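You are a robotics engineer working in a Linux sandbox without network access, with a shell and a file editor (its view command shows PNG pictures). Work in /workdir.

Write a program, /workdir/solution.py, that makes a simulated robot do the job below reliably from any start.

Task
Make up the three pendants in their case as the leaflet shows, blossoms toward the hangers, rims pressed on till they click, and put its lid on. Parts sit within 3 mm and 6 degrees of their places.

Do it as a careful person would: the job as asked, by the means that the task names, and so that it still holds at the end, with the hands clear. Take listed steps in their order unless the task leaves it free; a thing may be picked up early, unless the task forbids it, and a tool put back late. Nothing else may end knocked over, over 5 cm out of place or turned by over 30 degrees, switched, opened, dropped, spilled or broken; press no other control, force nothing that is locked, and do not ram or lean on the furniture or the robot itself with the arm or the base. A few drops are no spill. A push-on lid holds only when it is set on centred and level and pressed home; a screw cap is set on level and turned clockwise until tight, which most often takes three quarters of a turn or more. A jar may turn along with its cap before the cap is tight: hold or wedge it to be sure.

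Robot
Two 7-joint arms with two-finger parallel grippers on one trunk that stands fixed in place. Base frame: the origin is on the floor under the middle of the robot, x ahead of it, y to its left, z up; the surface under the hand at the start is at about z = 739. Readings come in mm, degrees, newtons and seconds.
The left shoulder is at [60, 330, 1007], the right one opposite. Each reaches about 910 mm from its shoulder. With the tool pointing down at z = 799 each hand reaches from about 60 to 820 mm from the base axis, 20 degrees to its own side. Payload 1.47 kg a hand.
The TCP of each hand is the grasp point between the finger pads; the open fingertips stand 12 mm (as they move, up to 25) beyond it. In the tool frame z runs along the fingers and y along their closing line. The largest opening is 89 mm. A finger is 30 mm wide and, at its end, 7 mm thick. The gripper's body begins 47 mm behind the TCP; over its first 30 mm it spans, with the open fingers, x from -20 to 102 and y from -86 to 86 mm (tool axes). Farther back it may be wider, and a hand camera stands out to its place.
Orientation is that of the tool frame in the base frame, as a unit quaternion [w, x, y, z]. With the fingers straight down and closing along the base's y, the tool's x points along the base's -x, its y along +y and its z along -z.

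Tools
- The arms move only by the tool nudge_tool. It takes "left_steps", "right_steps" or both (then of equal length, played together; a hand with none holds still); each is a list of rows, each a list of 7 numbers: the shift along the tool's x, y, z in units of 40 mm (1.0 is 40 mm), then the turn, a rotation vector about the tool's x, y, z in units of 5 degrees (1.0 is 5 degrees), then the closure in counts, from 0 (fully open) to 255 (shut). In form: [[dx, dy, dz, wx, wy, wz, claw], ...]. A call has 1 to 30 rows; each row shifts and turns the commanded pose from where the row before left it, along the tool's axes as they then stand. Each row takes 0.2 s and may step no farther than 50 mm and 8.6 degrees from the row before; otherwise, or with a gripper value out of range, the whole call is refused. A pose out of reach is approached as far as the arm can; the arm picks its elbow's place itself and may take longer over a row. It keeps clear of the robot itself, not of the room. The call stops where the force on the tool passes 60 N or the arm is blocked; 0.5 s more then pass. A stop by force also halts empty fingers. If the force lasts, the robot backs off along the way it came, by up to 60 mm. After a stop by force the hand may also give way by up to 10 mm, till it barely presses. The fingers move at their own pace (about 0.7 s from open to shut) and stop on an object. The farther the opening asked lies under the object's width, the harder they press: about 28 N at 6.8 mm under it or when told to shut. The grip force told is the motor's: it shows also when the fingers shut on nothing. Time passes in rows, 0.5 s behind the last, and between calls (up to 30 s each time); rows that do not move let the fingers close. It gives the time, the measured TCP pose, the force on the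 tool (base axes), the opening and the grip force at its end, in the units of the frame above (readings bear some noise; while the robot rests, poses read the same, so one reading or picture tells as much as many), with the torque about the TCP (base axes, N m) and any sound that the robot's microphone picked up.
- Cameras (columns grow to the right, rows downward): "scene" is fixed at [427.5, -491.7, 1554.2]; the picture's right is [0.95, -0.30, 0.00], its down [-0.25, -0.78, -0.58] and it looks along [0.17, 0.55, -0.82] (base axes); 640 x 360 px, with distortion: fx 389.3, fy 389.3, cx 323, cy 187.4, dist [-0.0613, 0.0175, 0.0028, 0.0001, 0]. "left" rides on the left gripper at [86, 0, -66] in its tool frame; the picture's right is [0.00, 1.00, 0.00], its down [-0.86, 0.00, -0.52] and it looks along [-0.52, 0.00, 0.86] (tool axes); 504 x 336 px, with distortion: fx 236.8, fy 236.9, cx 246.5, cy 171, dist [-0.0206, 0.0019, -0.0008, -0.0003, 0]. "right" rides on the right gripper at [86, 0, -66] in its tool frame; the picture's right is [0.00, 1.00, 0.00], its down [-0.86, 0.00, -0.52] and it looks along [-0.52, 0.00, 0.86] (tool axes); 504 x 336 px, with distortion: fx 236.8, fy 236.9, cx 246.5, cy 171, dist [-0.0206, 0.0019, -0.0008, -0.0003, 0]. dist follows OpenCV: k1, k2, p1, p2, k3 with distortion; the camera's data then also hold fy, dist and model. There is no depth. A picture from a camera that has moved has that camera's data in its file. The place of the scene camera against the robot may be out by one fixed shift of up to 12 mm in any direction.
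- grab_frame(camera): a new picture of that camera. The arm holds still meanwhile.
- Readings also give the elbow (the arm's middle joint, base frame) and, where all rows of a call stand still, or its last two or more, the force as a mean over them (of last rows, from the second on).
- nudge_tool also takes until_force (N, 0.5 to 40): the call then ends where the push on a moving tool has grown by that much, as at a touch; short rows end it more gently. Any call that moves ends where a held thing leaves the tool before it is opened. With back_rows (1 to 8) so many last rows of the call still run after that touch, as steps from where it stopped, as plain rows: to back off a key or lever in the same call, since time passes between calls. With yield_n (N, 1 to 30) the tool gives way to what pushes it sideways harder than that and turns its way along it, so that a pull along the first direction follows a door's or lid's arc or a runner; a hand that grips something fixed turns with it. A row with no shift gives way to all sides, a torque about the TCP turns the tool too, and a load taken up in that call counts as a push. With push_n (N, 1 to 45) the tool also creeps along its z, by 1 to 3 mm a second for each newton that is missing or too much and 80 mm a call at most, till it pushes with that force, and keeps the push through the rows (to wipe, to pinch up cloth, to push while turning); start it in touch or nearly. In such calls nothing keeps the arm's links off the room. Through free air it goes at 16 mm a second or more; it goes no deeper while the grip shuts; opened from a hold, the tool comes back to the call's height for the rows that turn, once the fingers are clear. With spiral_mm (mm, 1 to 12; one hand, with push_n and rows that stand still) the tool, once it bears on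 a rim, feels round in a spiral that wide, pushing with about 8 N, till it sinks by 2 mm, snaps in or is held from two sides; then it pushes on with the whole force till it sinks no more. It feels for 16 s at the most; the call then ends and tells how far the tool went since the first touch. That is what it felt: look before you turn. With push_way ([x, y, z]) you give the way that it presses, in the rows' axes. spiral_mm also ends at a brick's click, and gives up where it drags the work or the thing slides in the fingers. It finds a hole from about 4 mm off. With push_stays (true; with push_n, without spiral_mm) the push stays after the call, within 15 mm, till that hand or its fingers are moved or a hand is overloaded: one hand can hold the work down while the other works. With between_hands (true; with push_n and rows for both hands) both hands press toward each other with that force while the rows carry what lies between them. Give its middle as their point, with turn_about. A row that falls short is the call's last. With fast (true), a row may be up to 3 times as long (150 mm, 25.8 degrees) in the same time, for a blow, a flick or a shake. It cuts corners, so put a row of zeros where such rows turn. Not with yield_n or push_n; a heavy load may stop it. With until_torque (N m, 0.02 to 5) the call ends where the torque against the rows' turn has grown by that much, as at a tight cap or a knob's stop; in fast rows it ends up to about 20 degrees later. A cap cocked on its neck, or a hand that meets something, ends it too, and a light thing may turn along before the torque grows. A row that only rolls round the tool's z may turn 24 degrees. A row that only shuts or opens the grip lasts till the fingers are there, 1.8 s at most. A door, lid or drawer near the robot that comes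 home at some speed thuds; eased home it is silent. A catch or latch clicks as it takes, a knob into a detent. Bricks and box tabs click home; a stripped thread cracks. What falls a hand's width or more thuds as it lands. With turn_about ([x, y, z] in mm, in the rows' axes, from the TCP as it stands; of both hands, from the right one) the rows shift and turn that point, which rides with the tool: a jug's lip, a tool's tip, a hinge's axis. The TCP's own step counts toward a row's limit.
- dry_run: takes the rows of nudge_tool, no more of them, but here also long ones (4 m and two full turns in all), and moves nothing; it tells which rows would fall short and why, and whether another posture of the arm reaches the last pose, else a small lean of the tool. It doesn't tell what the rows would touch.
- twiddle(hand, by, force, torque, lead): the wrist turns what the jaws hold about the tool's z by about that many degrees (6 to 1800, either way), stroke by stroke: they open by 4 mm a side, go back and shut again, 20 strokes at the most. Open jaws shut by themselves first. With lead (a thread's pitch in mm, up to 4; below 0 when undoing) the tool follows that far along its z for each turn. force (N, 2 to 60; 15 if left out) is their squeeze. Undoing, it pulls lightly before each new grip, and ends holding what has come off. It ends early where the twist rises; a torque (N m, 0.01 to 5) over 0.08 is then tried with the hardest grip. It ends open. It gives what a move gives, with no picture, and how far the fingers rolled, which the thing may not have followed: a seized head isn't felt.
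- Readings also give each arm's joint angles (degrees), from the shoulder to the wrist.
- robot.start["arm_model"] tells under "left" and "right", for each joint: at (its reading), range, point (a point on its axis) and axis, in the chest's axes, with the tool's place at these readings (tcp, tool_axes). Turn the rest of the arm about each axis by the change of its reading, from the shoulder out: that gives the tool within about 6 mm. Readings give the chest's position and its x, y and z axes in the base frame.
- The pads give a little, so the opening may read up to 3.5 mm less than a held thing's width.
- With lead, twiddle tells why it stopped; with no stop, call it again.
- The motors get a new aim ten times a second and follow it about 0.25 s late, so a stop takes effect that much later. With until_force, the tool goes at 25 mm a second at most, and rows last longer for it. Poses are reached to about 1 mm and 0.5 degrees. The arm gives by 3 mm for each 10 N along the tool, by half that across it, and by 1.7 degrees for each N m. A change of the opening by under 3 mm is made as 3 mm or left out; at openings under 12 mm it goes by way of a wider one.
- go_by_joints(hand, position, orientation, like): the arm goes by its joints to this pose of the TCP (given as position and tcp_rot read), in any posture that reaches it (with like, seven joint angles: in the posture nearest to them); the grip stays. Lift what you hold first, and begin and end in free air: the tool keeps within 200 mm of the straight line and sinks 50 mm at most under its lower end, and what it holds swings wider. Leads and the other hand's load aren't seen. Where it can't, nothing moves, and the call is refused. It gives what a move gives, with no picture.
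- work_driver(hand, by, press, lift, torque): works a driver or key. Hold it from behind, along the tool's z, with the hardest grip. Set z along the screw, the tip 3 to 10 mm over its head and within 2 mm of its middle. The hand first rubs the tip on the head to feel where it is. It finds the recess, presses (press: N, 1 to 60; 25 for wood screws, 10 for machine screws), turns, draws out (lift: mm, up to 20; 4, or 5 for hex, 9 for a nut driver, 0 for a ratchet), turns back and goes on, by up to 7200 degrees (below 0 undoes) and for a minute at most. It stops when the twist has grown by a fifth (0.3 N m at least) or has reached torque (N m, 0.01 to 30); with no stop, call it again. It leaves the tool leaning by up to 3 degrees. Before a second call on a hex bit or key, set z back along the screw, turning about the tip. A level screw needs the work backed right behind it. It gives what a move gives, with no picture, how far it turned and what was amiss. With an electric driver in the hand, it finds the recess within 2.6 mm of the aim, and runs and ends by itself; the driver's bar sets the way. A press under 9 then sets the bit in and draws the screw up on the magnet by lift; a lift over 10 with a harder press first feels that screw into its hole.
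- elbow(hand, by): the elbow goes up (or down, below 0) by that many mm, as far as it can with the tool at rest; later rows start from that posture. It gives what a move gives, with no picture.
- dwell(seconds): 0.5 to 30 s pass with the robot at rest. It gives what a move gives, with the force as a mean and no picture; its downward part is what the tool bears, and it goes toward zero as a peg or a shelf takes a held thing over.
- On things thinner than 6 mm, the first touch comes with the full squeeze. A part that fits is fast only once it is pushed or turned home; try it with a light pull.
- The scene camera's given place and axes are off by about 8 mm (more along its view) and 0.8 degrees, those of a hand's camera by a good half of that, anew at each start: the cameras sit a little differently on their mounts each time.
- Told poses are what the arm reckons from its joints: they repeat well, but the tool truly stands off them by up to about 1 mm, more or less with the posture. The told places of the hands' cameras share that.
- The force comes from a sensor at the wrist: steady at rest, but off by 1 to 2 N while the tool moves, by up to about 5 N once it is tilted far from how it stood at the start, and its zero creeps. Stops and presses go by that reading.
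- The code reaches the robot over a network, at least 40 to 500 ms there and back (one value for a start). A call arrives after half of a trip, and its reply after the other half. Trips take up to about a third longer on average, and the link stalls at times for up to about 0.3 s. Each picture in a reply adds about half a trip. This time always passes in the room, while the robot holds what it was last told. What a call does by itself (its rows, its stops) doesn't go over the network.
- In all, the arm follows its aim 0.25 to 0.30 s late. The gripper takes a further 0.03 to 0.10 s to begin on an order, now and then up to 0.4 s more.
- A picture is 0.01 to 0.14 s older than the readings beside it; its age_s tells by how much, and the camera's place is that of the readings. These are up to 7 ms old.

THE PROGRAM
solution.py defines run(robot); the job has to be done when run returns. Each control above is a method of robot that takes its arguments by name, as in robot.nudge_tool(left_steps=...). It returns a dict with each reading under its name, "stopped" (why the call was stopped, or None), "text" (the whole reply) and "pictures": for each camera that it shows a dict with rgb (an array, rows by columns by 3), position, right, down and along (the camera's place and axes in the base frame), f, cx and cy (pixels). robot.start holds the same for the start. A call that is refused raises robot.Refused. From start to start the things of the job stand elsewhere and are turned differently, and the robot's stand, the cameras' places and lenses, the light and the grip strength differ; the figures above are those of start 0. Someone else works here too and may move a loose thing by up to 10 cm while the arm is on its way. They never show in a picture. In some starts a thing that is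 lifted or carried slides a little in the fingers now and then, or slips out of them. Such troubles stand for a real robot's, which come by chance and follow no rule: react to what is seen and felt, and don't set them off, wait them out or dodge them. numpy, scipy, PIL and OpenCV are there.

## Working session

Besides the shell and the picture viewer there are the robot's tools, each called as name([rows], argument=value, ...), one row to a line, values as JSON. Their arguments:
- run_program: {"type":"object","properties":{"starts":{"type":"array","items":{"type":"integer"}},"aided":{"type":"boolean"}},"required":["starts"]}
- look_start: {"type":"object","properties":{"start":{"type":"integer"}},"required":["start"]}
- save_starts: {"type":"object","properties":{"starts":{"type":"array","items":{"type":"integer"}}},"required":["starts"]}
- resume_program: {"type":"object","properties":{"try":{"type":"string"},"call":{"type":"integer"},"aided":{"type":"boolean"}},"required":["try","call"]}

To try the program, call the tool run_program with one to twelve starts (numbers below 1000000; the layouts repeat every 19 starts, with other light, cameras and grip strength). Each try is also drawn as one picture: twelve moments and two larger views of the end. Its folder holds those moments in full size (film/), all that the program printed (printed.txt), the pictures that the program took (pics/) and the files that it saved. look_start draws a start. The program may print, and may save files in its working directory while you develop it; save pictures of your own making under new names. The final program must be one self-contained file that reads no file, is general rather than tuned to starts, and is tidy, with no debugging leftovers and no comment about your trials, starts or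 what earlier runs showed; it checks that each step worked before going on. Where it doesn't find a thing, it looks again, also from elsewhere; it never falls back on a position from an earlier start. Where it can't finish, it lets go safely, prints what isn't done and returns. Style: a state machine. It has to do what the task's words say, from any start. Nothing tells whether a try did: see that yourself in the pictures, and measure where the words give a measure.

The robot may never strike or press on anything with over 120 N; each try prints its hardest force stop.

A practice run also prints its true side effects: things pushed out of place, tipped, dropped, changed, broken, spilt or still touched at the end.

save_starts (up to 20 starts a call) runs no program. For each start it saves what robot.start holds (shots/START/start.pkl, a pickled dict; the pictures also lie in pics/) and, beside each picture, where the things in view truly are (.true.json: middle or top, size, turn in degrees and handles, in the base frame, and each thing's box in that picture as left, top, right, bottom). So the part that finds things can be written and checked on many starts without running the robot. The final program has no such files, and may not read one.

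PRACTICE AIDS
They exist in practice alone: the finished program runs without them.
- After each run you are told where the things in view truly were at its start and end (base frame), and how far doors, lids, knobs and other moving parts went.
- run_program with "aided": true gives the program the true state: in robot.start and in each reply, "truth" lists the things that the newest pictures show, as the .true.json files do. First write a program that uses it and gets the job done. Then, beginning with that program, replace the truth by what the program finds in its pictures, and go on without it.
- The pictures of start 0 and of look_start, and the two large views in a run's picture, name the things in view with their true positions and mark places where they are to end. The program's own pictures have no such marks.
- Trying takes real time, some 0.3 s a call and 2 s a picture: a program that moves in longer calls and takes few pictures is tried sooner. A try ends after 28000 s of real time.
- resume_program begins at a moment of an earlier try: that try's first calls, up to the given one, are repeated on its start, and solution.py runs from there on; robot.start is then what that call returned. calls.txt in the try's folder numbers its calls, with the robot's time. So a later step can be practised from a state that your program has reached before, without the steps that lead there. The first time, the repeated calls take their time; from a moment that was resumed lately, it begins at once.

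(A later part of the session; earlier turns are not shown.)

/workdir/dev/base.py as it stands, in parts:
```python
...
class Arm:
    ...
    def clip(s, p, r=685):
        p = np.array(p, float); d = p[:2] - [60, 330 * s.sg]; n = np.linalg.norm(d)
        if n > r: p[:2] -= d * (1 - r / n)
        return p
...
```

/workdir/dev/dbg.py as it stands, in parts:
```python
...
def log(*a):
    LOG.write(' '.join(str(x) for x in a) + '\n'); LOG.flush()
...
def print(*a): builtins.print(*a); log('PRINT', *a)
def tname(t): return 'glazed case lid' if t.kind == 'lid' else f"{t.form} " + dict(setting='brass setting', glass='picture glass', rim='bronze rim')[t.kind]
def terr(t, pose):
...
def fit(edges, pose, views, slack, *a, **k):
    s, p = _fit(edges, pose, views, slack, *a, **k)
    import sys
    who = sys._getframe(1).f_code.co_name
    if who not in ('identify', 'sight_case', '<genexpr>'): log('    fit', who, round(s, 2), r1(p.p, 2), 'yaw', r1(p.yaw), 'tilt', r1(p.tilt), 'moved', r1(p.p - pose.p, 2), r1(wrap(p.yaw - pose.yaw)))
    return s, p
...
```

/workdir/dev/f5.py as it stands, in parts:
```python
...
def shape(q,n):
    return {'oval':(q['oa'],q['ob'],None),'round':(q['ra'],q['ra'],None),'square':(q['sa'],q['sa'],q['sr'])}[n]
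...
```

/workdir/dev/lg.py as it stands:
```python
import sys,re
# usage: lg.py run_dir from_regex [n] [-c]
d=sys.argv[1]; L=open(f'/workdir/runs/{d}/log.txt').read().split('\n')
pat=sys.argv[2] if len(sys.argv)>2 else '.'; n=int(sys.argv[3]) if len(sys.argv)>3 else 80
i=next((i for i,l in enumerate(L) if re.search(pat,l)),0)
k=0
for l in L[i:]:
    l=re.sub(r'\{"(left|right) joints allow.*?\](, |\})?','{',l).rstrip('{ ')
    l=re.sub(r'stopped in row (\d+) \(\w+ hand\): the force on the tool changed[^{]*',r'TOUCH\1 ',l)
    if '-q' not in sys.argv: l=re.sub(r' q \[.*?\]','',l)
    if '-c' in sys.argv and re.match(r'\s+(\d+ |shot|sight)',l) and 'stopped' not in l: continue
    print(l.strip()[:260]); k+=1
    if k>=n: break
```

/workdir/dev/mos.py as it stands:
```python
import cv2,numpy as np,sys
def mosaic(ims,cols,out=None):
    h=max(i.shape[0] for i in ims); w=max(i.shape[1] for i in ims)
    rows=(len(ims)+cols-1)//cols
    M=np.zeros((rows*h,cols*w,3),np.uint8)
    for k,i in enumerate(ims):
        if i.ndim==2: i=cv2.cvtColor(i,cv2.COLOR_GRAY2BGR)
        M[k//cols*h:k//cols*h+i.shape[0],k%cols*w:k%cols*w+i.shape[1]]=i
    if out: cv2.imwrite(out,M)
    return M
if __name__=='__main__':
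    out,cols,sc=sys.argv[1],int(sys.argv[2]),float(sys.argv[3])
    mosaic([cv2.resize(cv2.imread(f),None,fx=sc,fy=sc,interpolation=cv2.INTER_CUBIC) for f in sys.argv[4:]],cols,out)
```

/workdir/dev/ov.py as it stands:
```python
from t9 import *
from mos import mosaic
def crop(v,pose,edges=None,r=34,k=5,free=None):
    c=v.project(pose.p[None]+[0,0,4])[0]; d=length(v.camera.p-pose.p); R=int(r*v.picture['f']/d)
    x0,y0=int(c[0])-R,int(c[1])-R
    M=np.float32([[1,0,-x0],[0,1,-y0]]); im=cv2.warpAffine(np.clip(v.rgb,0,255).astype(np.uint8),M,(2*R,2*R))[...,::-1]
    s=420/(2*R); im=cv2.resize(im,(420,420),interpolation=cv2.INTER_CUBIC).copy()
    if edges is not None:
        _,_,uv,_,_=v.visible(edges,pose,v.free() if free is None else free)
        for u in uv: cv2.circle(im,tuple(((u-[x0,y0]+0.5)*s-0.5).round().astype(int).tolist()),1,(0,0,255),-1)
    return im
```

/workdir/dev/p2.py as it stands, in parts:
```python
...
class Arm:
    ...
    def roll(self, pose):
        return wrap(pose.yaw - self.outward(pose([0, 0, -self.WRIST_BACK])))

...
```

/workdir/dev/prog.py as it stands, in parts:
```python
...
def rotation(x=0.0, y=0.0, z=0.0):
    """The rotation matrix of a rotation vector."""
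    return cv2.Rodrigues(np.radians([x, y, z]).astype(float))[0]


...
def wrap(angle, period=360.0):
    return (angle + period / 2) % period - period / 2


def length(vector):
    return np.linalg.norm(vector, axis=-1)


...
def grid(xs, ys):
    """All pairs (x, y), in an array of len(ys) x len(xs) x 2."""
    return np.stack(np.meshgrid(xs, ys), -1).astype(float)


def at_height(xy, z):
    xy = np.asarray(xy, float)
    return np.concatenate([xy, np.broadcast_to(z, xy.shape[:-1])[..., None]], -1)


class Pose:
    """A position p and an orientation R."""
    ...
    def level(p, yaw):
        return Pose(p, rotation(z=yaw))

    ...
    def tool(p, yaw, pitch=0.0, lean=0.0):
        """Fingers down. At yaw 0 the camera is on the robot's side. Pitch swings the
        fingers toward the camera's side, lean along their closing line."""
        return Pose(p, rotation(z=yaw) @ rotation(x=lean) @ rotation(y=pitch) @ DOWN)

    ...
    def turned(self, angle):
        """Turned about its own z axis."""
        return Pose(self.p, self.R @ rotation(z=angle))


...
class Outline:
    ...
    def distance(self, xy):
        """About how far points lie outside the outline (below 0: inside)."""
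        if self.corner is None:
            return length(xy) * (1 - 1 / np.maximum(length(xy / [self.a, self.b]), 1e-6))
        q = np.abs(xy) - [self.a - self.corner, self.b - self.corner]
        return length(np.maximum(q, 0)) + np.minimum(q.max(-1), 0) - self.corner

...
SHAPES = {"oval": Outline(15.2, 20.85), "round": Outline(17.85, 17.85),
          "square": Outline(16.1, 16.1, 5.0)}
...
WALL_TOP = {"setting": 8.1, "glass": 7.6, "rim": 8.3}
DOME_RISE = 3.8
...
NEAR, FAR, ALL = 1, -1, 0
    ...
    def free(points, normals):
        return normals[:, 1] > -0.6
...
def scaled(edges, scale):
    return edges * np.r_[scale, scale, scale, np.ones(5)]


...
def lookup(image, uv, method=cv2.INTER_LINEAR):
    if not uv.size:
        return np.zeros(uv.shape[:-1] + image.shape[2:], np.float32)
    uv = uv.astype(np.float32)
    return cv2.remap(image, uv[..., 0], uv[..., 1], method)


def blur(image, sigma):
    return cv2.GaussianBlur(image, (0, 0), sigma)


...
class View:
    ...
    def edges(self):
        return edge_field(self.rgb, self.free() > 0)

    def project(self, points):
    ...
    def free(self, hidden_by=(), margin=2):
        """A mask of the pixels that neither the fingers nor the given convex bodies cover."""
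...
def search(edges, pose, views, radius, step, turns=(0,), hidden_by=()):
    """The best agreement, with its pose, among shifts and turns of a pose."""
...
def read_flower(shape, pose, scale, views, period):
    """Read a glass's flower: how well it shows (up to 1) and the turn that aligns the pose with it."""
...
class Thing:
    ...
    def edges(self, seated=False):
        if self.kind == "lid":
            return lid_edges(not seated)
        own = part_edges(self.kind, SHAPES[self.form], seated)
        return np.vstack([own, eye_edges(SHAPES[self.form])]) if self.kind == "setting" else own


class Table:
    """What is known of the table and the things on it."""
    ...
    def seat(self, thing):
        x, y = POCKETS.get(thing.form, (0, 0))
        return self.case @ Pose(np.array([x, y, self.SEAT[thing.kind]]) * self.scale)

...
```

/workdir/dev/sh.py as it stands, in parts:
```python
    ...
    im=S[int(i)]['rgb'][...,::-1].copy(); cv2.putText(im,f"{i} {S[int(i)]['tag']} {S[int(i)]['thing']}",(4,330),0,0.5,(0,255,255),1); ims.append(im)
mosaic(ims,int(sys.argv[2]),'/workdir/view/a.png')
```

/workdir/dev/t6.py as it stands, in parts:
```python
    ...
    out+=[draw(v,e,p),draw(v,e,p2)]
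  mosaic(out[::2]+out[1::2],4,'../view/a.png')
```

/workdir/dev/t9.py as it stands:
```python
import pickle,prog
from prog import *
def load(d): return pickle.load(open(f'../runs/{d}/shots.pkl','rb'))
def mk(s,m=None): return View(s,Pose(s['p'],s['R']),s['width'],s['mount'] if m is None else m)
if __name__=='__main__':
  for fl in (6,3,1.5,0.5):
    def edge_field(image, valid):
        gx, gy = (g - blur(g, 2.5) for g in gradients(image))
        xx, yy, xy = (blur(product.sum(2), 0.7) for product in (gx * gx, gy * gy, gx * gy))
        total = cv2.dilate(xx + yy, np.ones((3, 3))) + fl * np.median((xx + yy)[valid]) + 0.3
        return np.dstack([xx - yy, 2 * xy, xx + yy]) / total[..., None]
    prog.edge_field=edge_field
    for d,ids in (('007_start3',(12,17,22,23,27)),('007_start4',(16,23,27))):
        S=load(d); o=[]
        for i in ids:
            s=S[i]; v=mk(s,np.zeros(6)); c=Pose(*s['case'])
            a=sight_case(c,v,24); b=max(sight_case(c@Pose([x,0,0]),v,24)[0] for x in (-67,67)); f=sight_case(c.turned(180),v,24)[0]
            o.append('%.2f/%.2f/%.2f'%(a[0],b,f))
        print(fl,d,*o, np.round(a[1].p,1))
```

```bash
cd /workdir/dev && python lg.py 009_start4 '== look round setting' 16 -c; python - <<'E'
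from ov import *
ims=[]
for d,ids in (('009_start4',(38,39)),('008_start4',(37,38)),('009_start5',(40,41))):
  S=load(d)
  for i in ids:
    s=S[i]; v=mk(s); T=Table(s['z']); T.scale=s['scale']
    t=[x for x in T.parts if str(x)==s['thing']][0]
    e=T.edges(t); sc,p=fit(e,v.tool@Pose(*s['held']),[v],(2,0.3,0.5,4)); print(s['tag'],s['thing'],sc)
    ims+=[crop(v,p,e,r=40)]
mosaic(ims,3,'/workdir/view/a.png')
E
```

```text
== look round setting
ident [397.0, -303.0, 738.0] so39 sr58 ss37 go11 gr17 gs10 ro21 rr25 rs17
fit look 0.5 [397.33, -302.75, 738.91] yaw 93.4 tilt 0.0 moved [0.14, 0.05, 0.32] 0.4
ERR look round setting ([0.1, -0.1], -0.1, 0.4, 'tilt', 0.0, 0)
== pick round setting
fit refind_held 0.44 [396.72, -302.8, 758.96] yaw 94.1 tilt 1.0 moved [0.39, 0.01, 0.45] 0.7
ERR held round setting ([0.5, -0.1], 1.0, 1.1, 'tilt', 1.0, 0) [-0.37, 0.06, 27.04]
== aim round setting
fit refind_held 0.38 [631.57, -55.73, 792.3] yaw -87.4 tilt 0.6 moved [-0.32, -0.11, 0.04] 1.7
fit refind_case 0.66 [595.45, -37.11, 738.49] yaw -93.4 tilt 0.0 moved [0.48, -0.08, -0.08] 0.1
fit refind_case 0.66 [595.45, -37.11, 738.49] yaw -93.4 tilt 0.0 moved [-0.52, -0.68, -0.08] 0.1
ERR held round setting ([-0.2, 0.8], 1.3, 6.6, 'tilt', 0.6, 1) [-0.67, 0.07, 26.99]
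goal [589.83, -36.77, 759.26] tool [589.44, -36.71, 786.26]
== insert round setting
== check round setting
fit check 0.17 [587.26, -35.09, 757.59] yaw -91.7 tilt 3.4 moved [0.43, -0.56, -1.67] 1.7
pick round setting 0.4358116148518652
aim round setting 0.38272943077850324
pick round setting 0.39701327166346884
aim round setting 0.37819839275643813
pick round setting 0.441894970884834
aim round setting 0.4764168711638279
```

View /workdir/view/a.png

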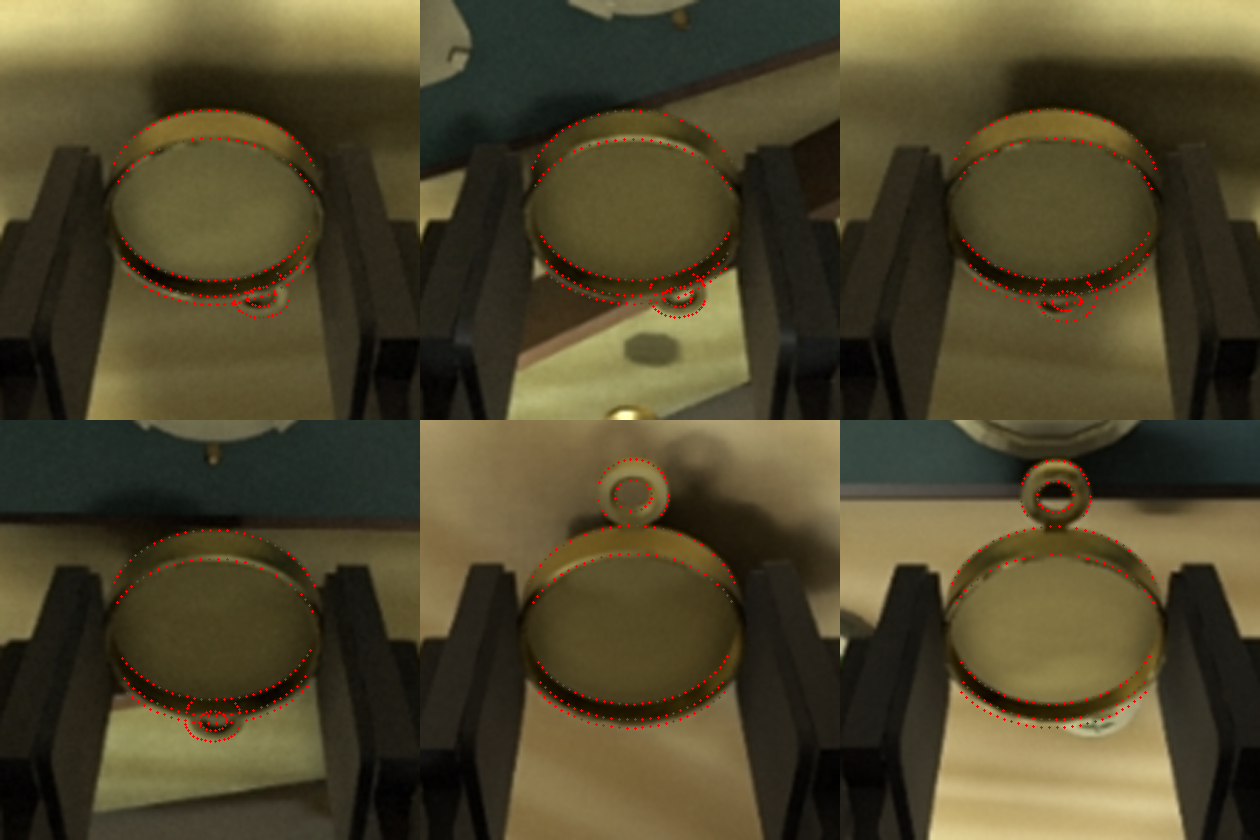

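```bash
cd /workdir/dev && for d in 009_start3 009_start4 009_start5; do python lg.py $d '== aim round glass' 22 | grep -v shot | cut -c1-130 | grep -E 'ERR|TRUE|fit aim|refind_case|until' | uniq; done; grep -h 'ERR held' ../runs/009_*/log.txt | cut -c13-70 | paste - - | cut -c1-150
```

```text
fit refind_case 0.47 [568.8, -34.75, 747.48] yaw -87.2 tilt 0.0 moved [-0.12, -0.1, -0.15] 0.3
fit refind_case 0.47 [568.8, -34.75, 747.48] yaw -87.2 tilt 0.0 moved [0.48, -0.1, -0.15] 0.3
fit aim 0.5 [563.34, -35.46, 768.13] yaw -85.4 tilt 0.0 moved [0.13, -0.44, 0.0] 1.8
ERR held round glass ([-0.4, -0.2], 1.2, -1.4, 'tilt', 0.8, 1) [0.93, 0.01, 26.48]
166 350.1 nu l 11 {'until_force': 4.0} [564.5, -34.5, 800.1] F [0.1, 0.3, 1.3] ('T', [-0.01, 0.04, 0.01]) w 34.8 TOUCH9
167 352.1 nu l 9 {'until_force': 8} [564.0, -34.1, 800.0] F [0.0, 0.6, 1.4] ('T', [-0.02, 0.06, 0.0]) w 34.8 TOUCH6
ERR check round glass ([-0.7, 0.2], 2.3, -1.4, 'tilt', 2.1, 0)
fit refind_case 0.61 [587.92, -39.55, 738.61] yaw -96.8 tilt 0.0 moved [0.26, 0.42, 0.04] -0.1
fit refind_case 0.61 [587.92, -39.55, 738.61] yaw -96.8 tilt 0.0 moved [0.26, -0.58, 0.04] -0.1
fit aim 0.47 [582.37, -38.64, 759.37] yaw -97.5 tilt 0.0 moved [0.05, 0.25, 0.0] -0.7
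ERR held round glass ([-0.1, -0.4], 0.0, -2.5, 'tilt', 0.4, 0) [-0.26, 0.17, 27.58]
165 343.4 nu l 11 {'until_force': 4.0} [583.0, -38.9, 792.0] F [-0.2, 0.3, 0.1] ('T', [-0.06, -0.05, -0.01]) w 35.7 TOUCH11
166 345.4 nu l 9 {'until_force': 8} [582.5, -38.3, 792.0] F [-0.1, 0.4, 0.0] ('T', [-0.06, -0.01, 0.0]) w 35.7 TOUCH7
ERR check round glass ([-0.5, -0.8], 1.0, -3.5, 'tilt', 1.5, 0)
fit refind_case 0.65 [624.83, 47.79, 734.63] yaw -90.9 tilt 0.0 moved [0.08, 0.42, -0.21] -0.1
fit refind_case 0.65 [624.83, 47.79, 734.63] yaw -90.9 tilt 0.0 moved [0.68, 0.42, -0.21] -0.1
fit aim 0.5 [619.36, 47.41, 756.06] yaw -91.3 tilt 0.0 moved [0.33, -0.47, 0.04] -0.4
ERR held round glass ([0.1, 0.5], 1.0, 0.4, 'tilt', 0.3, 0) [0.67, 0.06, 26.81]
179 357.2 nu r 11 {'until_force': 4.0} [619.4, 47.2, 789.1] F [0.7, -0.1, 0.3] ('T', [0.02, 0.07, 0.0]) w 36.7 TOUCH10
180 359.2 nu r 9 {'until_force': 8} [618.5, 47.1, 788.7] F [0.3, -0.1, 0.5] ('T', [-0.02, 0.07, -0.01]) w 36.7 TOUCH7
ERR check round glass ([-1.2, 0.6], 0.7, -0.4, 'tilt', 2.5, 0)
 oval setting ([0.5, 0.5], 0.4, 0.5, 'tilt', 0.3, 0) [-0.4	 oval setting ([0.4, 0.5], 1.8, 0.5, 'tilt', 0.3, 1) [-0.9
 round setting ([-0.1, 0.3], 1.4, -0.0, 'tilt', 0.8, 0) [0	 round setting ([-0.9, 0.2], 1.3, 0.2, 'tilt', 1.0, 1) [-0
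 square setting ([0.9, 1.3], 1.3, 0.9, 'tilt', 0.0, 0) [0.	 square setting ([0.4, 0.4], 1.2, 0.3, 'tilt', 0.5, 0) [-0
 oval glass ([0.3, 0.5], 1.8, -0.2, 'tilt', 0.2, 0) [-0.64	 oval glass ([-0.1, -0.1], 1.2, 0.2, 'tilt', 0.2, 0) [-0.9
 round glass ([-0.8, 0.2], 0.7, -0.5, 'tilt', 0.0, 0) [0.4	 round glass ([-0.4, -0.2], 1.2, -1.4, 'tilt', 0.8, 1) [0.
 square glass ([-0.3, -0.3], 0.8, 0.4, 'tilt', 0.0, 0) [-0	 square glass ([-0.7, 0.1], 0.7, -1.0, 'tilt', 0.3, 0) [-0
 oval rim ([0.8, -0.7], 0.7, -0.4, 'tilt', 0.3, 0) [-0.28,	 oval rim ([0.5, -0.1], 0.2, -0.3, 'tilt', 0.6, 0) [-0.71,
 round rim ([0.7, 0.1], 1.3, -0.0, 'tilt', 0.3, 0) [-0.07,	 round rim ([1.4, 0.4], 1.3, 0.0, 'tilt', 0.2, 0) [-0.08, 
 square rim ([-0.5, -0.5], 1.2, 0.4, 'tilt', 0.3, 0) [0.28	 square rim ([-0.4, -0.1], 1.0, 1.1, 'tilt', 0.6, 0) [0.33
 lid ([0.4, -0.1], 1.4, 0.3, 'tilt', 0.0, 0) [-10.34, 0.24	 lid ([1.3, 0.5], 0.6, -0.1, 'tilt', 0.3, 0) [-10.19, 0.17
 oval setting ([-0.5, -0.1], -0.2, -0.1, 'tilt', 0.6, 0) [	 oval setting ([0.0, -0.1], 0.5, -0.5, 'tilt', 0.2, 1) [-0
 round setting ([0.5, -0.1], 1.0, 1.1, 'tilt', 1.0, 0) [-0	 round setting ([-0.2, 0.8], 1.3, 6.6, 'tilt', 0.6, 1) [-0
 square setting ([0.2, 0.1], -0.6, -0.0, 'tilt', 0.2, 0) [	 square setting ([-0.1, 1.0], 0.1, -0.5, 'tilt', 0.8, 0) [
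 oval glass ([-0.4, 0.9], -0.1, -1.0, 'tilt', 0.1, 0) [0.1	 oval glass ([-0.4, 0.5], -0.2, 0.3, 'tilt', 0.3, 0) [0.11
 round glass ([-0.1, 0.2], 0.6, -2.0, 'tilt', 0.0, 0) [-0.	 round glass ([-0.1, -0.4], 0.0, -2.5, 'tilt', 0.4, 0) [-0
 square glass ([-0.4, -0.2], 0.3, -0.2, 'tilt', 0.1, 0) [-	 square glass ([0.2, -0.3], 0.6, -0.3, 'tilt', 0.3, 0) [-0
 oval rim ([-0.2, 1.0], 0.6, -0.8, 'tilt', 0.2, 0) [0.93, 	 oval rim ([-1.2, 0.9], 0.3, -0.1, 'tilt', 0.4, 1) [0.39, 
 round rim ([0.1, 0.8], 0.2, 0.0, 'tilt', 0.2, 0) [0.44, -	 round rim ([-0.1, 0.6], 0.1, 0.0, 'tilt', 0.4, 0) [0.05, 
 square rim ([0.5, -0.3], 0.0, -0.7, 'tilt', 0.1, 0) [-14.	 square rim ([-1.1, 0.9], 0.1, -0.1, 'tilt', 0.4, 0) [0.18
 square rim ([-0.8, 0.3], 0.7, 0.3, 'tilt', 0.2, 0) [-0.3,	 lid ([-1.0, 1.1], 0.4, -0.0, 'tilt', 0.1, 0) [-11.06, 0.0
 lid ([-0.2, 0.6], -0.3, -0.1, 'tilt', 0.1, 0) [-10.85, -0	 lid ([-1.1, 0.9], 0.1, 0.0, 'tilt', 0.5, 0) [-10.78, -0.1
 oval setting ([0.1, -0.2], 0.1, 0.2, 'tilt', 0.5, 0) [-15	 oval setting ([-0.2, 0.3], -0.6, -0.3, 'tilt', 0.4, 0) [-
 oval setting ([-0.9, 0.3], 0.1, 0.1, 'tilt', 0.7, 0) [-0.	 round setting ([-1.0, 0.2], -0.1, -0.1, 'tilt', 0.8, 0) [
 round setting ([-0.8, 0.4], 0.8, 0.0, 'tilt', 0.3, 1) [-0	 square setting ([-0.0, 1.1], -0.1, 0.6, 'tilt', 0.4, 0) [
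 square setting ([-0.2, 0.0], -0.3, -0.5, 'tilt', 0.2, 0) 	 oval glass ([-0.4, 0.4], 0.2, 0.1, 'tilt', 0.0, 0) [0.1, 
 oval glass ([-0.1, 0.7], 0.2, -1.2, 'tilt', 0.2, 0) [-0.0	 round glass ([-1.4, 0.6], 0.5, 0.5, 'tilt', 0.2, 0) [0.45
 round glass ([0.1, 0.5], 1.0, 0.4, 'tilt', 0.3, 0) [0.67,	 square glass ([0.9, 0.1], 0.4, -0.2, 'tilt', 0.0, 0) [-0.
 square glass ([-0.6, 0.5], 0.3, 0.4, 'tilt', 0.2, 0) [-0.	 oval rim ([-0.7, 1.2], 0.0, -0.7, 'tilt', 0.1, 0) [0.67, 
 oval rim ([0.3, 0.6], -0.2, -0.5, 'tilt', 0.1, 0) [1.66, 	 oval rim ([-0.2, -0.2], 0.1, -0.0, 'tilt', 0.2, 0) [1.9, 
 round rim ([0.4, 0.6], 0.4, 0.0, 'tilt', 0.2, 0) [0.78, 0	 round rim ([-0.4, 1.3], 0.7, 0.0, 'tilt', 0.1, 0) [0.77, 
 square rim ([-0.4, -0.7], -0.1, -0.3, 'tilt', 0.1, 0) [-0	 square rim ([-1.0, 0.1], -0.5, 0.3, 'tilt', 0.2, 0) [-0.4
 lid ([-1.2, 0.8], 0.1, 0.7, 'tilt', 0.4, 0) [-24.43, -0.7	 lid ([-0.9, 1.0], 0.4, 0.1, 'tilt', 0.1, 0) [-24.64, -0.6
```

```bash
cd /workdir/dev && ls ../runs; cat > fl.py <<'E'
from ov import *
import glob,os
def tn(t): return 'glazed case lid' if t.kind == 'lid' else f"{t.form} " + dict(setting='brass setting', glass='picture glass', rim='bronze rim')[t.kind]
def collect(dirs,kind='glass'):
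  out=[]
  for d in dirs:
    S=load(d)
    for i,s in enumerate(S):
      if kind in s['thing'] and s['tag'] in('look','pick','aim','check'):
        v=mk(s); T=Table(s['z']); T.scale=s['scale']; T.case=Pose(*s['case'])
        t=[x for x in T.things if str(x)==s['thing']][0]
        q=[x for x in s['truth'] if x['name']==tn(t)]
        if not q: continue
        q=q[0]; c=np.array(q['centre'][:2]) - (rotation(z=q['yaw']) @ [0, 6.2, 0])[:2] * (t.kind == 'setting')
        z=T.z if s['tag']=='look' else T.seat(t).p[2] if s['tag']=='check' else (v.tool@Pose(*s['held'])).p[2]
        p=Pose.level([*c,z],q['yaw']); e=T.edges(t,s['tag']=='check')
        _,p=search(e,p,[v],2,0.5); sc,p=fit(e,p,[v],(2,0.1,0,0))
        out.append(dict(d=d,i=i,tag=s['tag'],form=t.form,s=s,p=(p.p,p.R),sc=sc,scale=T.scale))
  return out
if __name__=='__main__':
  D=collect(sorted(os.path.basename(x) for x in glob.glob('../runs/0*') if os.path.basename(x)>'008')); pickle.dump(D,open('fl.pkl','wb')); print(len(D))
  ims=[]
  line=np.arange(-21,21.1,0.2); xy=grid(line,-line)
  for x in D:
    if x['form']=='round':
      v=mk(x['s']); shape=SHAPES['round']; radius=length(xy)/shape.a
      dome=at_height(xy,WALL_TOP['glass']+DOME_RISE*np.clip(1-radius**2,0,1))
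      im=lookup(v.rgb,v.project(Pose(*x['p'])(dome*x['scale'])),cv2.INTER_CUBIC); im=np.clip(im*200/np.percentile(im[radius<.9],90),0,255).astype(np.uint8)[...,::-1].copy()
      cv2.line(im,(105,0),(105,210),(255,0,0),1); sc,t=read_flower(shape,Pose(*x['p']),x['scale'],[v],0)
      cv2.putText(im,f"{x['d'][2:]} {x['tag']} {wrap(t):.1f}",(2,12),0,0.4,(0,0,255),1); ims.append(im)
  mosaic(ims,6,'../view/a.png')
E
python fl.py
```

```text
002_start1
003_start0
004_start0
005_start0
006_start0
006_start14
006_start4
006_start5
007_start3
007_start4
008_start3
008_start4
009_start3
009_start4
009_start5
69
```

View /workdir/view/a.png

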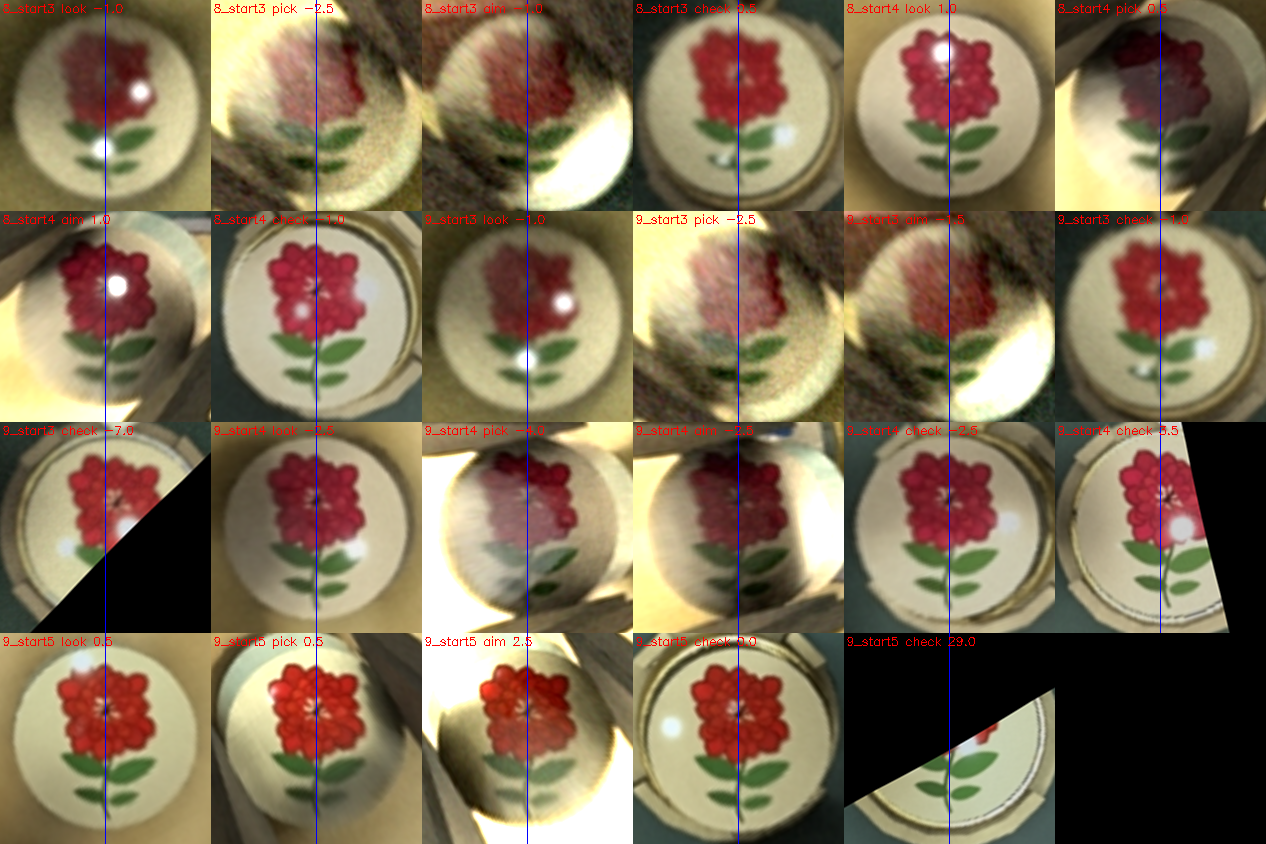

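```bash
cd /workdir/dev && cat > fl2.py <<'E'
from ov import *
D=pickle.load(open('fl.pkl','rb'))
line=np.arange(-18,18.01,0.1); xy=grid(line,-line); outs=[]
for form in SHAPES:
  shape=SHAPES[form]; L=[]
  for x in D:
    if x['form']==form and x['tag'] in('look','check'):
      v=mk(x['s']); radius=length(xy) / np.maximum(length(xy) - shape.distance(xy), 1.0)
      dome=at_height(xy,WALL_TOP['glass']+DOME_RISE*np.clip(1-radius**2,0,1)); uv=v.project(Pose(*x['p'])(dome*x['scale']))
      if lookup(v.free(),uv).min()<1: continue
      im=np.log(np.maximum(lookup(v.rgb,uv,cv2.INTER_CUBIC),0)+8); im-=np.median(im[(radius>.75)&(radius<.9)],0); L.append(im.astype(np.float32))
  f=lambda im:((im[...,1]-blur(im[...,1],25)).clip(-.6,.3)*(radius<.9)).astype(np.float32)
  ref=np.median(L,0)
  for it in range(3):
    W=[cv2.findTransformECC(f(ref),f(im),np.eye(2,3,dtype=np.float32),cv2.MOTION_EUCLIDEAN,(3,50,1e-5),None,5)[1] for im in L]
    A=[cv2.warpAffine(im,w,im.shape[1::-1],flags=cv2.INTER_LINEAR|cv2.WARP_INVERSE_MAP) for im,w in zip(L,W)]
    ref=np.median(A,0)
  print(form,len(L),np.round([np.degrees(np.arctan2(w[1,0],w[0,0])) for w in W],1))
  np.save(f'tpl_{form}.npy',ref)
  im=cv2.resize(np.clip(np.exp(ref)*200,0,255).astype(np.uint8)[...,::-1],None,fx=1.2,fy=1.2).copy()
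  outs.append(im)
mosaic(outs,3,'../view/a.png')
E
python fl2.py
```

```text
oval 10 [-0.1  0.7 -0.2  0.3 -0.4  0.4 -0.2  0.1  0.1  0.5]
round 10 [ 0.5 -0.5  0.3  0.   0.5  0.3  0.4  0.6 -0.4  0. ]Traceback (most recent call last):
  File "/workdir/dev/fl2.py", line 15, in <module>
    W=[cv2.findTransformECC(f(ref),f(im),np.eye(2,3,dtype=np.float32),cv2.MOTION_EUCLIDEAN,(3,50,1e-5),None,5)[1] for im in L]
       ~~~~~~~~~~~~~~~~~~~~^^^^^^^^^^^^^^^^^^^^^^^^^^^^^^^^^^^^^^^^^^^^^^^^^^^^^^^^^^^^^^^^^^^^^^^^^^^^^^^^^^^
cv2.error: OpenCV(4.12.0) /io/opencv/modules/video/src/ecc.cpp:589: error: (-7:Iterations do not converge) The algorithm stopped before its convergence. The correlation is going to be minimized. Images may be uncorrelated or non-overlapped in function 'findTransformECC'
```

View /workdir/view/a.png

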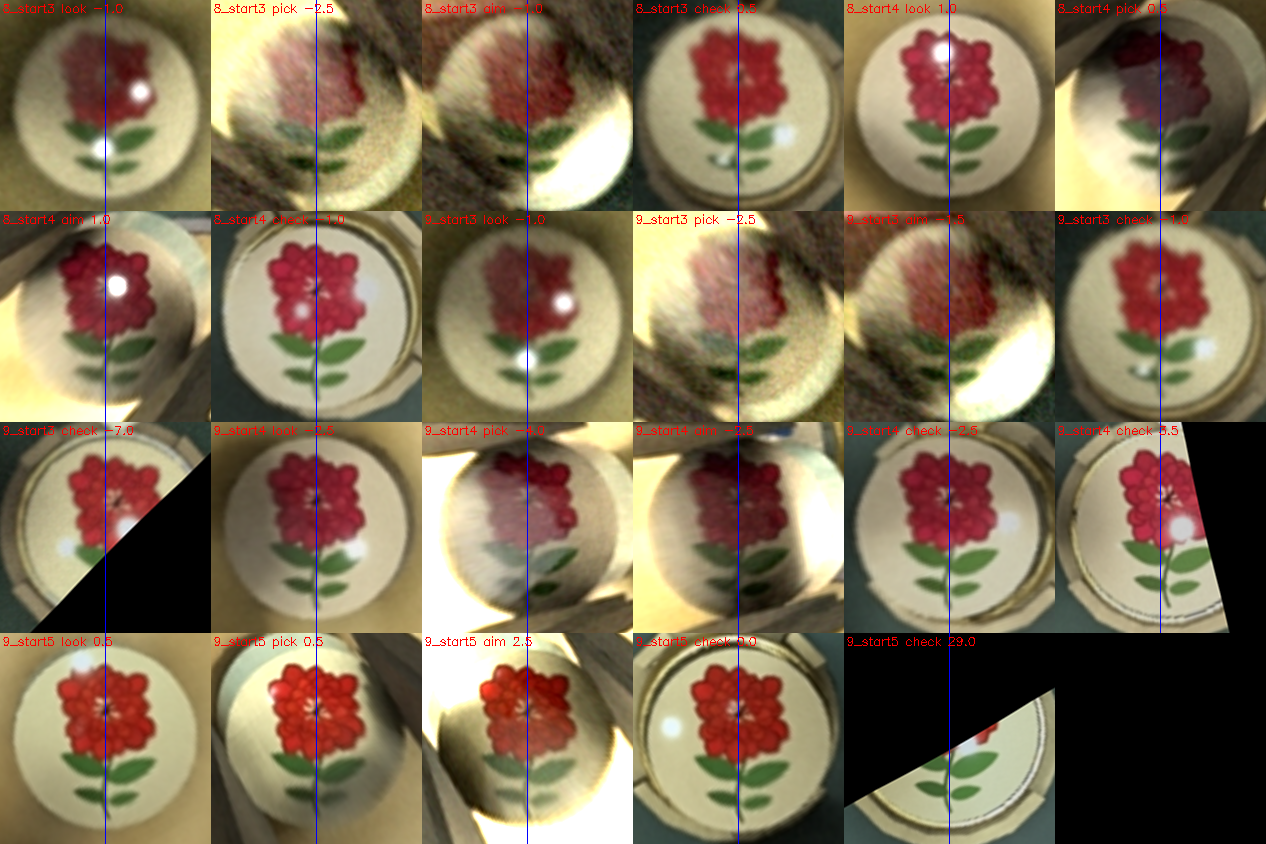

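```bash
cd /workdir/dev && python - <<'E'
from ov import *
outs=[]
for form in ('round','oval'):
  ref=np.load(f'tpl_{form}.npy')
  im=cv2.resize(np.clip(np.exp(ref)*200,0,255).astype(np.uint8)[...,::-1],None,fx=2,fy=2).copy()
  for k in range(-16,17,4):
    cv2.line(im,(361+k*20,0),(361+k*20,721),(255,200,0),1); cv2.line(im,(0,361-k*20),(721,361-k*20),(255,200,0),1)
    cv2.putText(im,str(k),(363+k*20,12),0,.4,(255,0,0)); cv2.putText(im,str(k),(2,358-k*20),0,.4,(255,0,0))
  outs.append(im)
mosaic(outs,2,'../view/a.png')
E
```

```text
(no output)
```

View /workdir/view/a.png

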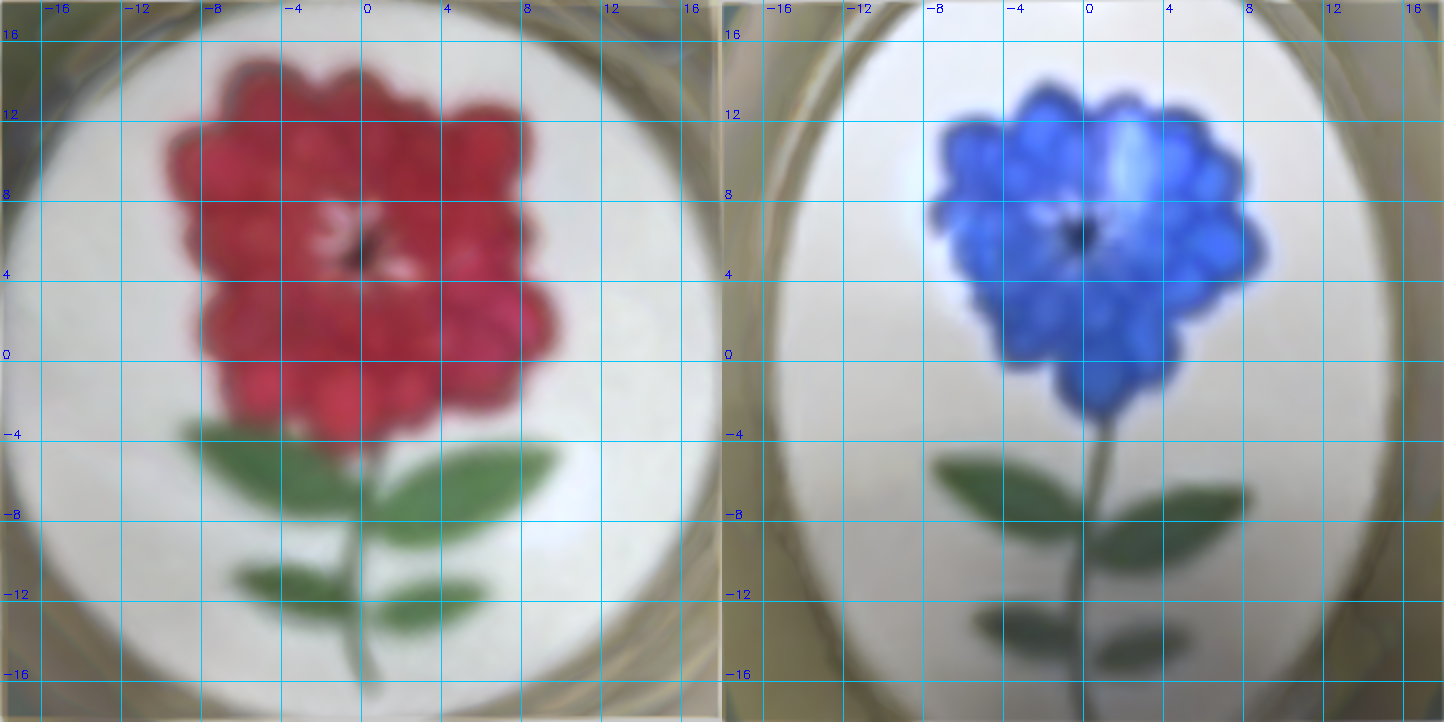

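```bash
cd /workdir/dev && cat > fl3.py <<'E'
from ov import *
ref=np.load('tpl_round.npy'); line=np.arange(-18,18.01,0.1); xy=grid(line,-line)
lin=np.exp(ref[...,2]); m=((lin<0.64)&(length(xy)<16.3)).astype(np.uint8)
m=cv2.morphologyEx(m,cv2.MORPH_OPEN,np.ones((3,3)))
c=max(cv2.findContours(m,cv2.RETR_EXTERNAL,cv2.CHAIN_APPROX_NONE)[0],key=len)
P=cv2.approxPolyDP(c,3.5,True)[:,0]; P=np.c_[P[:,0]*0.1-18,18-P[:,1]*0.1].round(1); print(len(P),P.tolist())
def rose_edges(P):
    rows=[]
    for a,b in zip(P,np.roll(P,-1,0)):
        n=max(1,round(length(b-a))); pts=a+np.outer((np.arange(n)+.5)/n,b-a)
        z=WALL_TOP['glass']+DOME_RISE*(1-(length(pts)/17.85)**2)
        rows+=[[*p,h,*((b-a)[::-1]*[1,-1]/length(b-a)),0,ALL,1] for p,h in zip(pts,z)]
    return np.array(rows)
E=rose_edges(P)
print('area sign',np.sum(P[:,0]*np.roll(P[:,1],-1)-P[:,1]*np.roll(P[:,0],-1)))
D=pickle.load(open('fl.pkl','rb'))
for x in D:
  if x['form']=='round':
    v=mk(x['s']); p=Pose(*x['p']); o=[]
    for t0 in (-5,0,5):
      e=scaled(E,x['scale']); _,q=search(e,p.turned(t0),[v],0.8,0.4,np.arange(-8,9,2)); sc,q=fit(e,q,[v],(1,0,0,4),(1.5,1,1)); o.append('%.1f'%wrap(q.yaw-p.yaw))
    print(x['d'],x['tag'],round(sc,2),*o,np.round(q.p-p.p,1))
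E
python fl3.py
```

```text
41 [[-5.7, 15.0], [-6.5, 14.4], [-7.1, 12.4], [-9.6, 10.8], [-9.6, 9.1], [-8.6, 7.3], [-8.7, 5.7], [-7.3, 3.8], [-8.1, 1.2], [-7.0, -0.4], [-6.7, -2.3], [-8.6, -4.0], [-7.0, -5.8], [-4.1, -7.5], [-0.7, -7.7], [-0.1, -8.8], [2.0, -9.2], [4.8, -8.8], [7.6, -7.1], [9.0, -5.6], [9.1, -4.7], [4.9, -4.8], [1.2, -6.9], [-0.7, -5.1], [0.7, -4.9], [1.6, -3.5], [2.9, -3.3], [4.0, -2.4], [7.2, -2.2], [8.3, -0.2], [9.4, 0.6], [9.6, 2.2], [8.1, 4.2], [8.5, 6.5], [7.6, 8.1], [8.4, 11.6], [6.8, 12.8], [4.1, 12.2], [0.1, 14.6], [-2.3, 13.8], [-3.9, 14.9]]
area sign 659.9000000000001
008_start3 look 0.46 0.5 0.3 0.5 [0.5 0.3 0. ]
008_start3 pick 0.34 1.4 1.6 1.4 [0.2 0.1 0. ]
008_start3 aim 0.37 0.8 0.9 0.8 [-0.  -0.1  0. ]
008_start3 check 0.54 0.4 0.3 0.4 [ 0.2 -0.   0. ]
008_start4 look 0.56 0.1 0.0 0.1 [0. 0. 0.]
008_start4 pick 0.43 0.3 0.1 0.3 [0.3 0.1 0. ]
008_start4 aim 0.49 0.7 0.5 0.7 [-0.1 -0.4  0. ]
008_start4 check 0.52 -0.2 -0.3 -0.2 [-0.3  0.2  0. ]
009_start3 look 0.44 0.0 -0.0 0.0 [0.7 0.2 0. ]
009_start3 pick 0.32 -0.0 -0.2 -0.0 [-0.1  0.3  0. ]
009_start3 aim 0.35 0.5 0.6 0.5 [-0.1  0.1  0. ]
009_start3 check 0.54 -0.3 -0.2 -0.3 [ 0. -0.  0.]
009_start3 check 0.53 -0.8 -0.8 -0.5 [-0.2 -2.1  0. ]
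009_start4 look 0.5 -0.6 -0.5 -0.6 [-0.2 -0.1  0. ]
009_start4 pick 0.39 2.1 1.9 2.1 [ 0.5 -0.2  0. ]
009_start4 aim 0.42 0.9 0.6 0.9 [-0.1 -0.1  0. ]
009_start4 check 0.53 -0.4 -0.5 -0.4 [-0.   0.2  0. ]
009_start4 check 0.45 -1.5 -1.5 -1.5 [ 0.2 -1.2  0. ]
009_start5 look 0.52 0.8 0.7 0.8 [0.1 0.1 0. ]
009_start5 pick 0.54 0.5 0.4 0.5 [0.  0.1 0. ]
009_start5 aim 0.53 0.5 0.4 0.5 [-0.1 -0.   0. ]
009_start5 check 0.52 -0.5 -0.5 -0.5 [-0.4 -0.1  0. ]
009_start5 check 0.33 2.7 2.5 2.7 [ 1.1 -0.1  0. ]
```

```bash
cd /workdir/dev && python lg.py 009_start3 '== insert lid' 12 | cut -c1-110; python - <<'E'
from ov import *
ref=np.load('tpl_round.npy'); line=np.arange(-18,18.01,0.1); xy=grid(line,-line)
lin=np.exp(ref[...,2]); lin=lin/np.maximum(blur(cv2.dilate(lin*(length(xy)<16),np.ones((61,61))),15),0.8)
m=((lin<0.68)&(length(xy)<16.3)).astype(np.uint8)
m=cv2.morphologyEx(m,cv2.MORPH_CLOSE,np.ones((11,11))); m=cv2.morphologyEx(m,cv2.MORPH_OPEN,np.ones((3,3)))
cs=sorted(cv2.findContours(m,cv2.RETR_EXTERNAL,cv2.CHAIN_APPROX_NONE)[0],key=len)[::-1]; print([len(c) for c in cs])
P=cv2.approxPolyDP(cs[0],4.0,True)[:,0]
im=cv2.resize(np.clip(np.exp(ref)*200,0,255).astype(np.uint8)[...,::-1],None,fx=2,fy=2).copy(); cv2.polylines(im,[P*2],True,(255,0,0)); cv2.imwrite('../view/a.png',im)
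P=np.c_[P[:,0]*0.1-18,18-P[:,1]*0.1].round(1); print(len(P),P.tolist())
E
```

```text
== insert lid
281 596.3 nu r 11  [570.6, -34.8, 827.5] F [0.0, 0.0, -1.4]  w 16.4
282 599.6 nu r 13 {'until_force': 4.0} [570.1, -35.1, 819.8] F [0.6, 0.1, -1.2] ('T', [0.04, 0.01, -0.02]) w 1
283 601.6 nu r 9 {'until_force': 8} [570.0, -35.4, 819.8] F [0.6, -0.6, -0.9] ('T', [0.07, 0.0, -0.06]) w 16.4
284 605.8 nu r 17 {'until_force': 25} [569.6, -35.7, 817.5] F [0.6, 0.0, -1.0] ('T', [0.09, 0.0, -0.07]) w 16.
285 607.3 nu r 2  [568.9, -35.2, 817.6] F [0.1, -0.3, 0.6]  w 24.8
286 609.0 nu r 4  [569.1, -35.7, 841.2] F [0.2, -0.1, 0.6]  w 24.8
== press lid
287 610.9 nu r 5  [571.0, -34.9, 838.1] F [-0.1, -0.1, 0.4]  w 0.0
288 613.7 nu r 11 {'until_force': 4.0} [571.0, -35.2, 832.7] F [0.1, -0.1, 0.8] ('T', [0.04, 0.03, -0.02]) w 0
289 618.9 nu r 25 {'until_force': 40} [570.6, -35.7, 832.7] F [-0.1, -0.3, 0.6] ('T', [0.04, 0.03, -0.02]) w 0
290 620.5 nu r 4  [571.3, -34.9, 852.5] F [-0.1, -0.2, 0.5]  w 0.0
[1195]
46 [[-5.6, 15.1], [-6.6, 14.4], [-7.2, 12.4], [-9.7, 10.7], [-8.8, 5.6], [-7.7, 4.2], [-8.2, 1.2], [-7.0, -1.6], [-7.0, -2.8], [-8.5, -3.2], [-8.8, -4.0], [-5.6, -7.1], [-0.7, -8.1], [-1.1, -10.4], [-5.6, -10.2], [-6.4, -11.0], [-4.8, -12.3], [-1.0, -13.4], [0.3, -15.7], [0.2, -13.5], [4.0, -13.4], [6.3, -11.5], [3.8, -10.9], [0.1, -12.0], [0.2, -9.2], [5.2, -9.0], [8.0, -7.2], [9.7, -5.1], [9.3, -4.3], [6.7, -4.1], [2.1, -6.0], [1.0, -5.9], [1.7, -3.7], [4.1, -2.6], [7.4, -2.4], [9.9, 1.0], [9.6, 2.9], [8.4, 4.2], [8.7, 6.9], [7.9, 7.9], [8.6, 11.3], [8.2, 12.3], [7.0, 12.9], [3.7, 12.6], [0.2, 14.7], [-2.7, 14.2]]
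```

View /workdir/view/a.png

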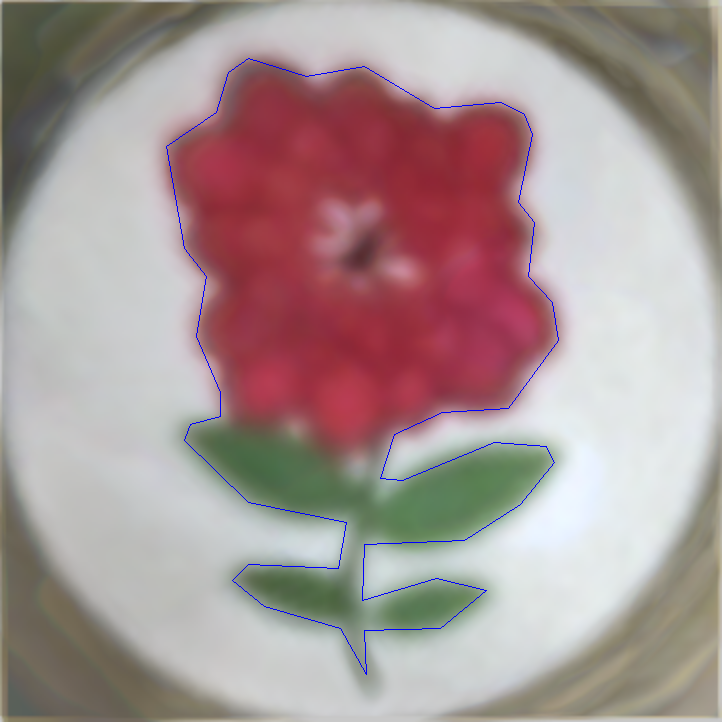

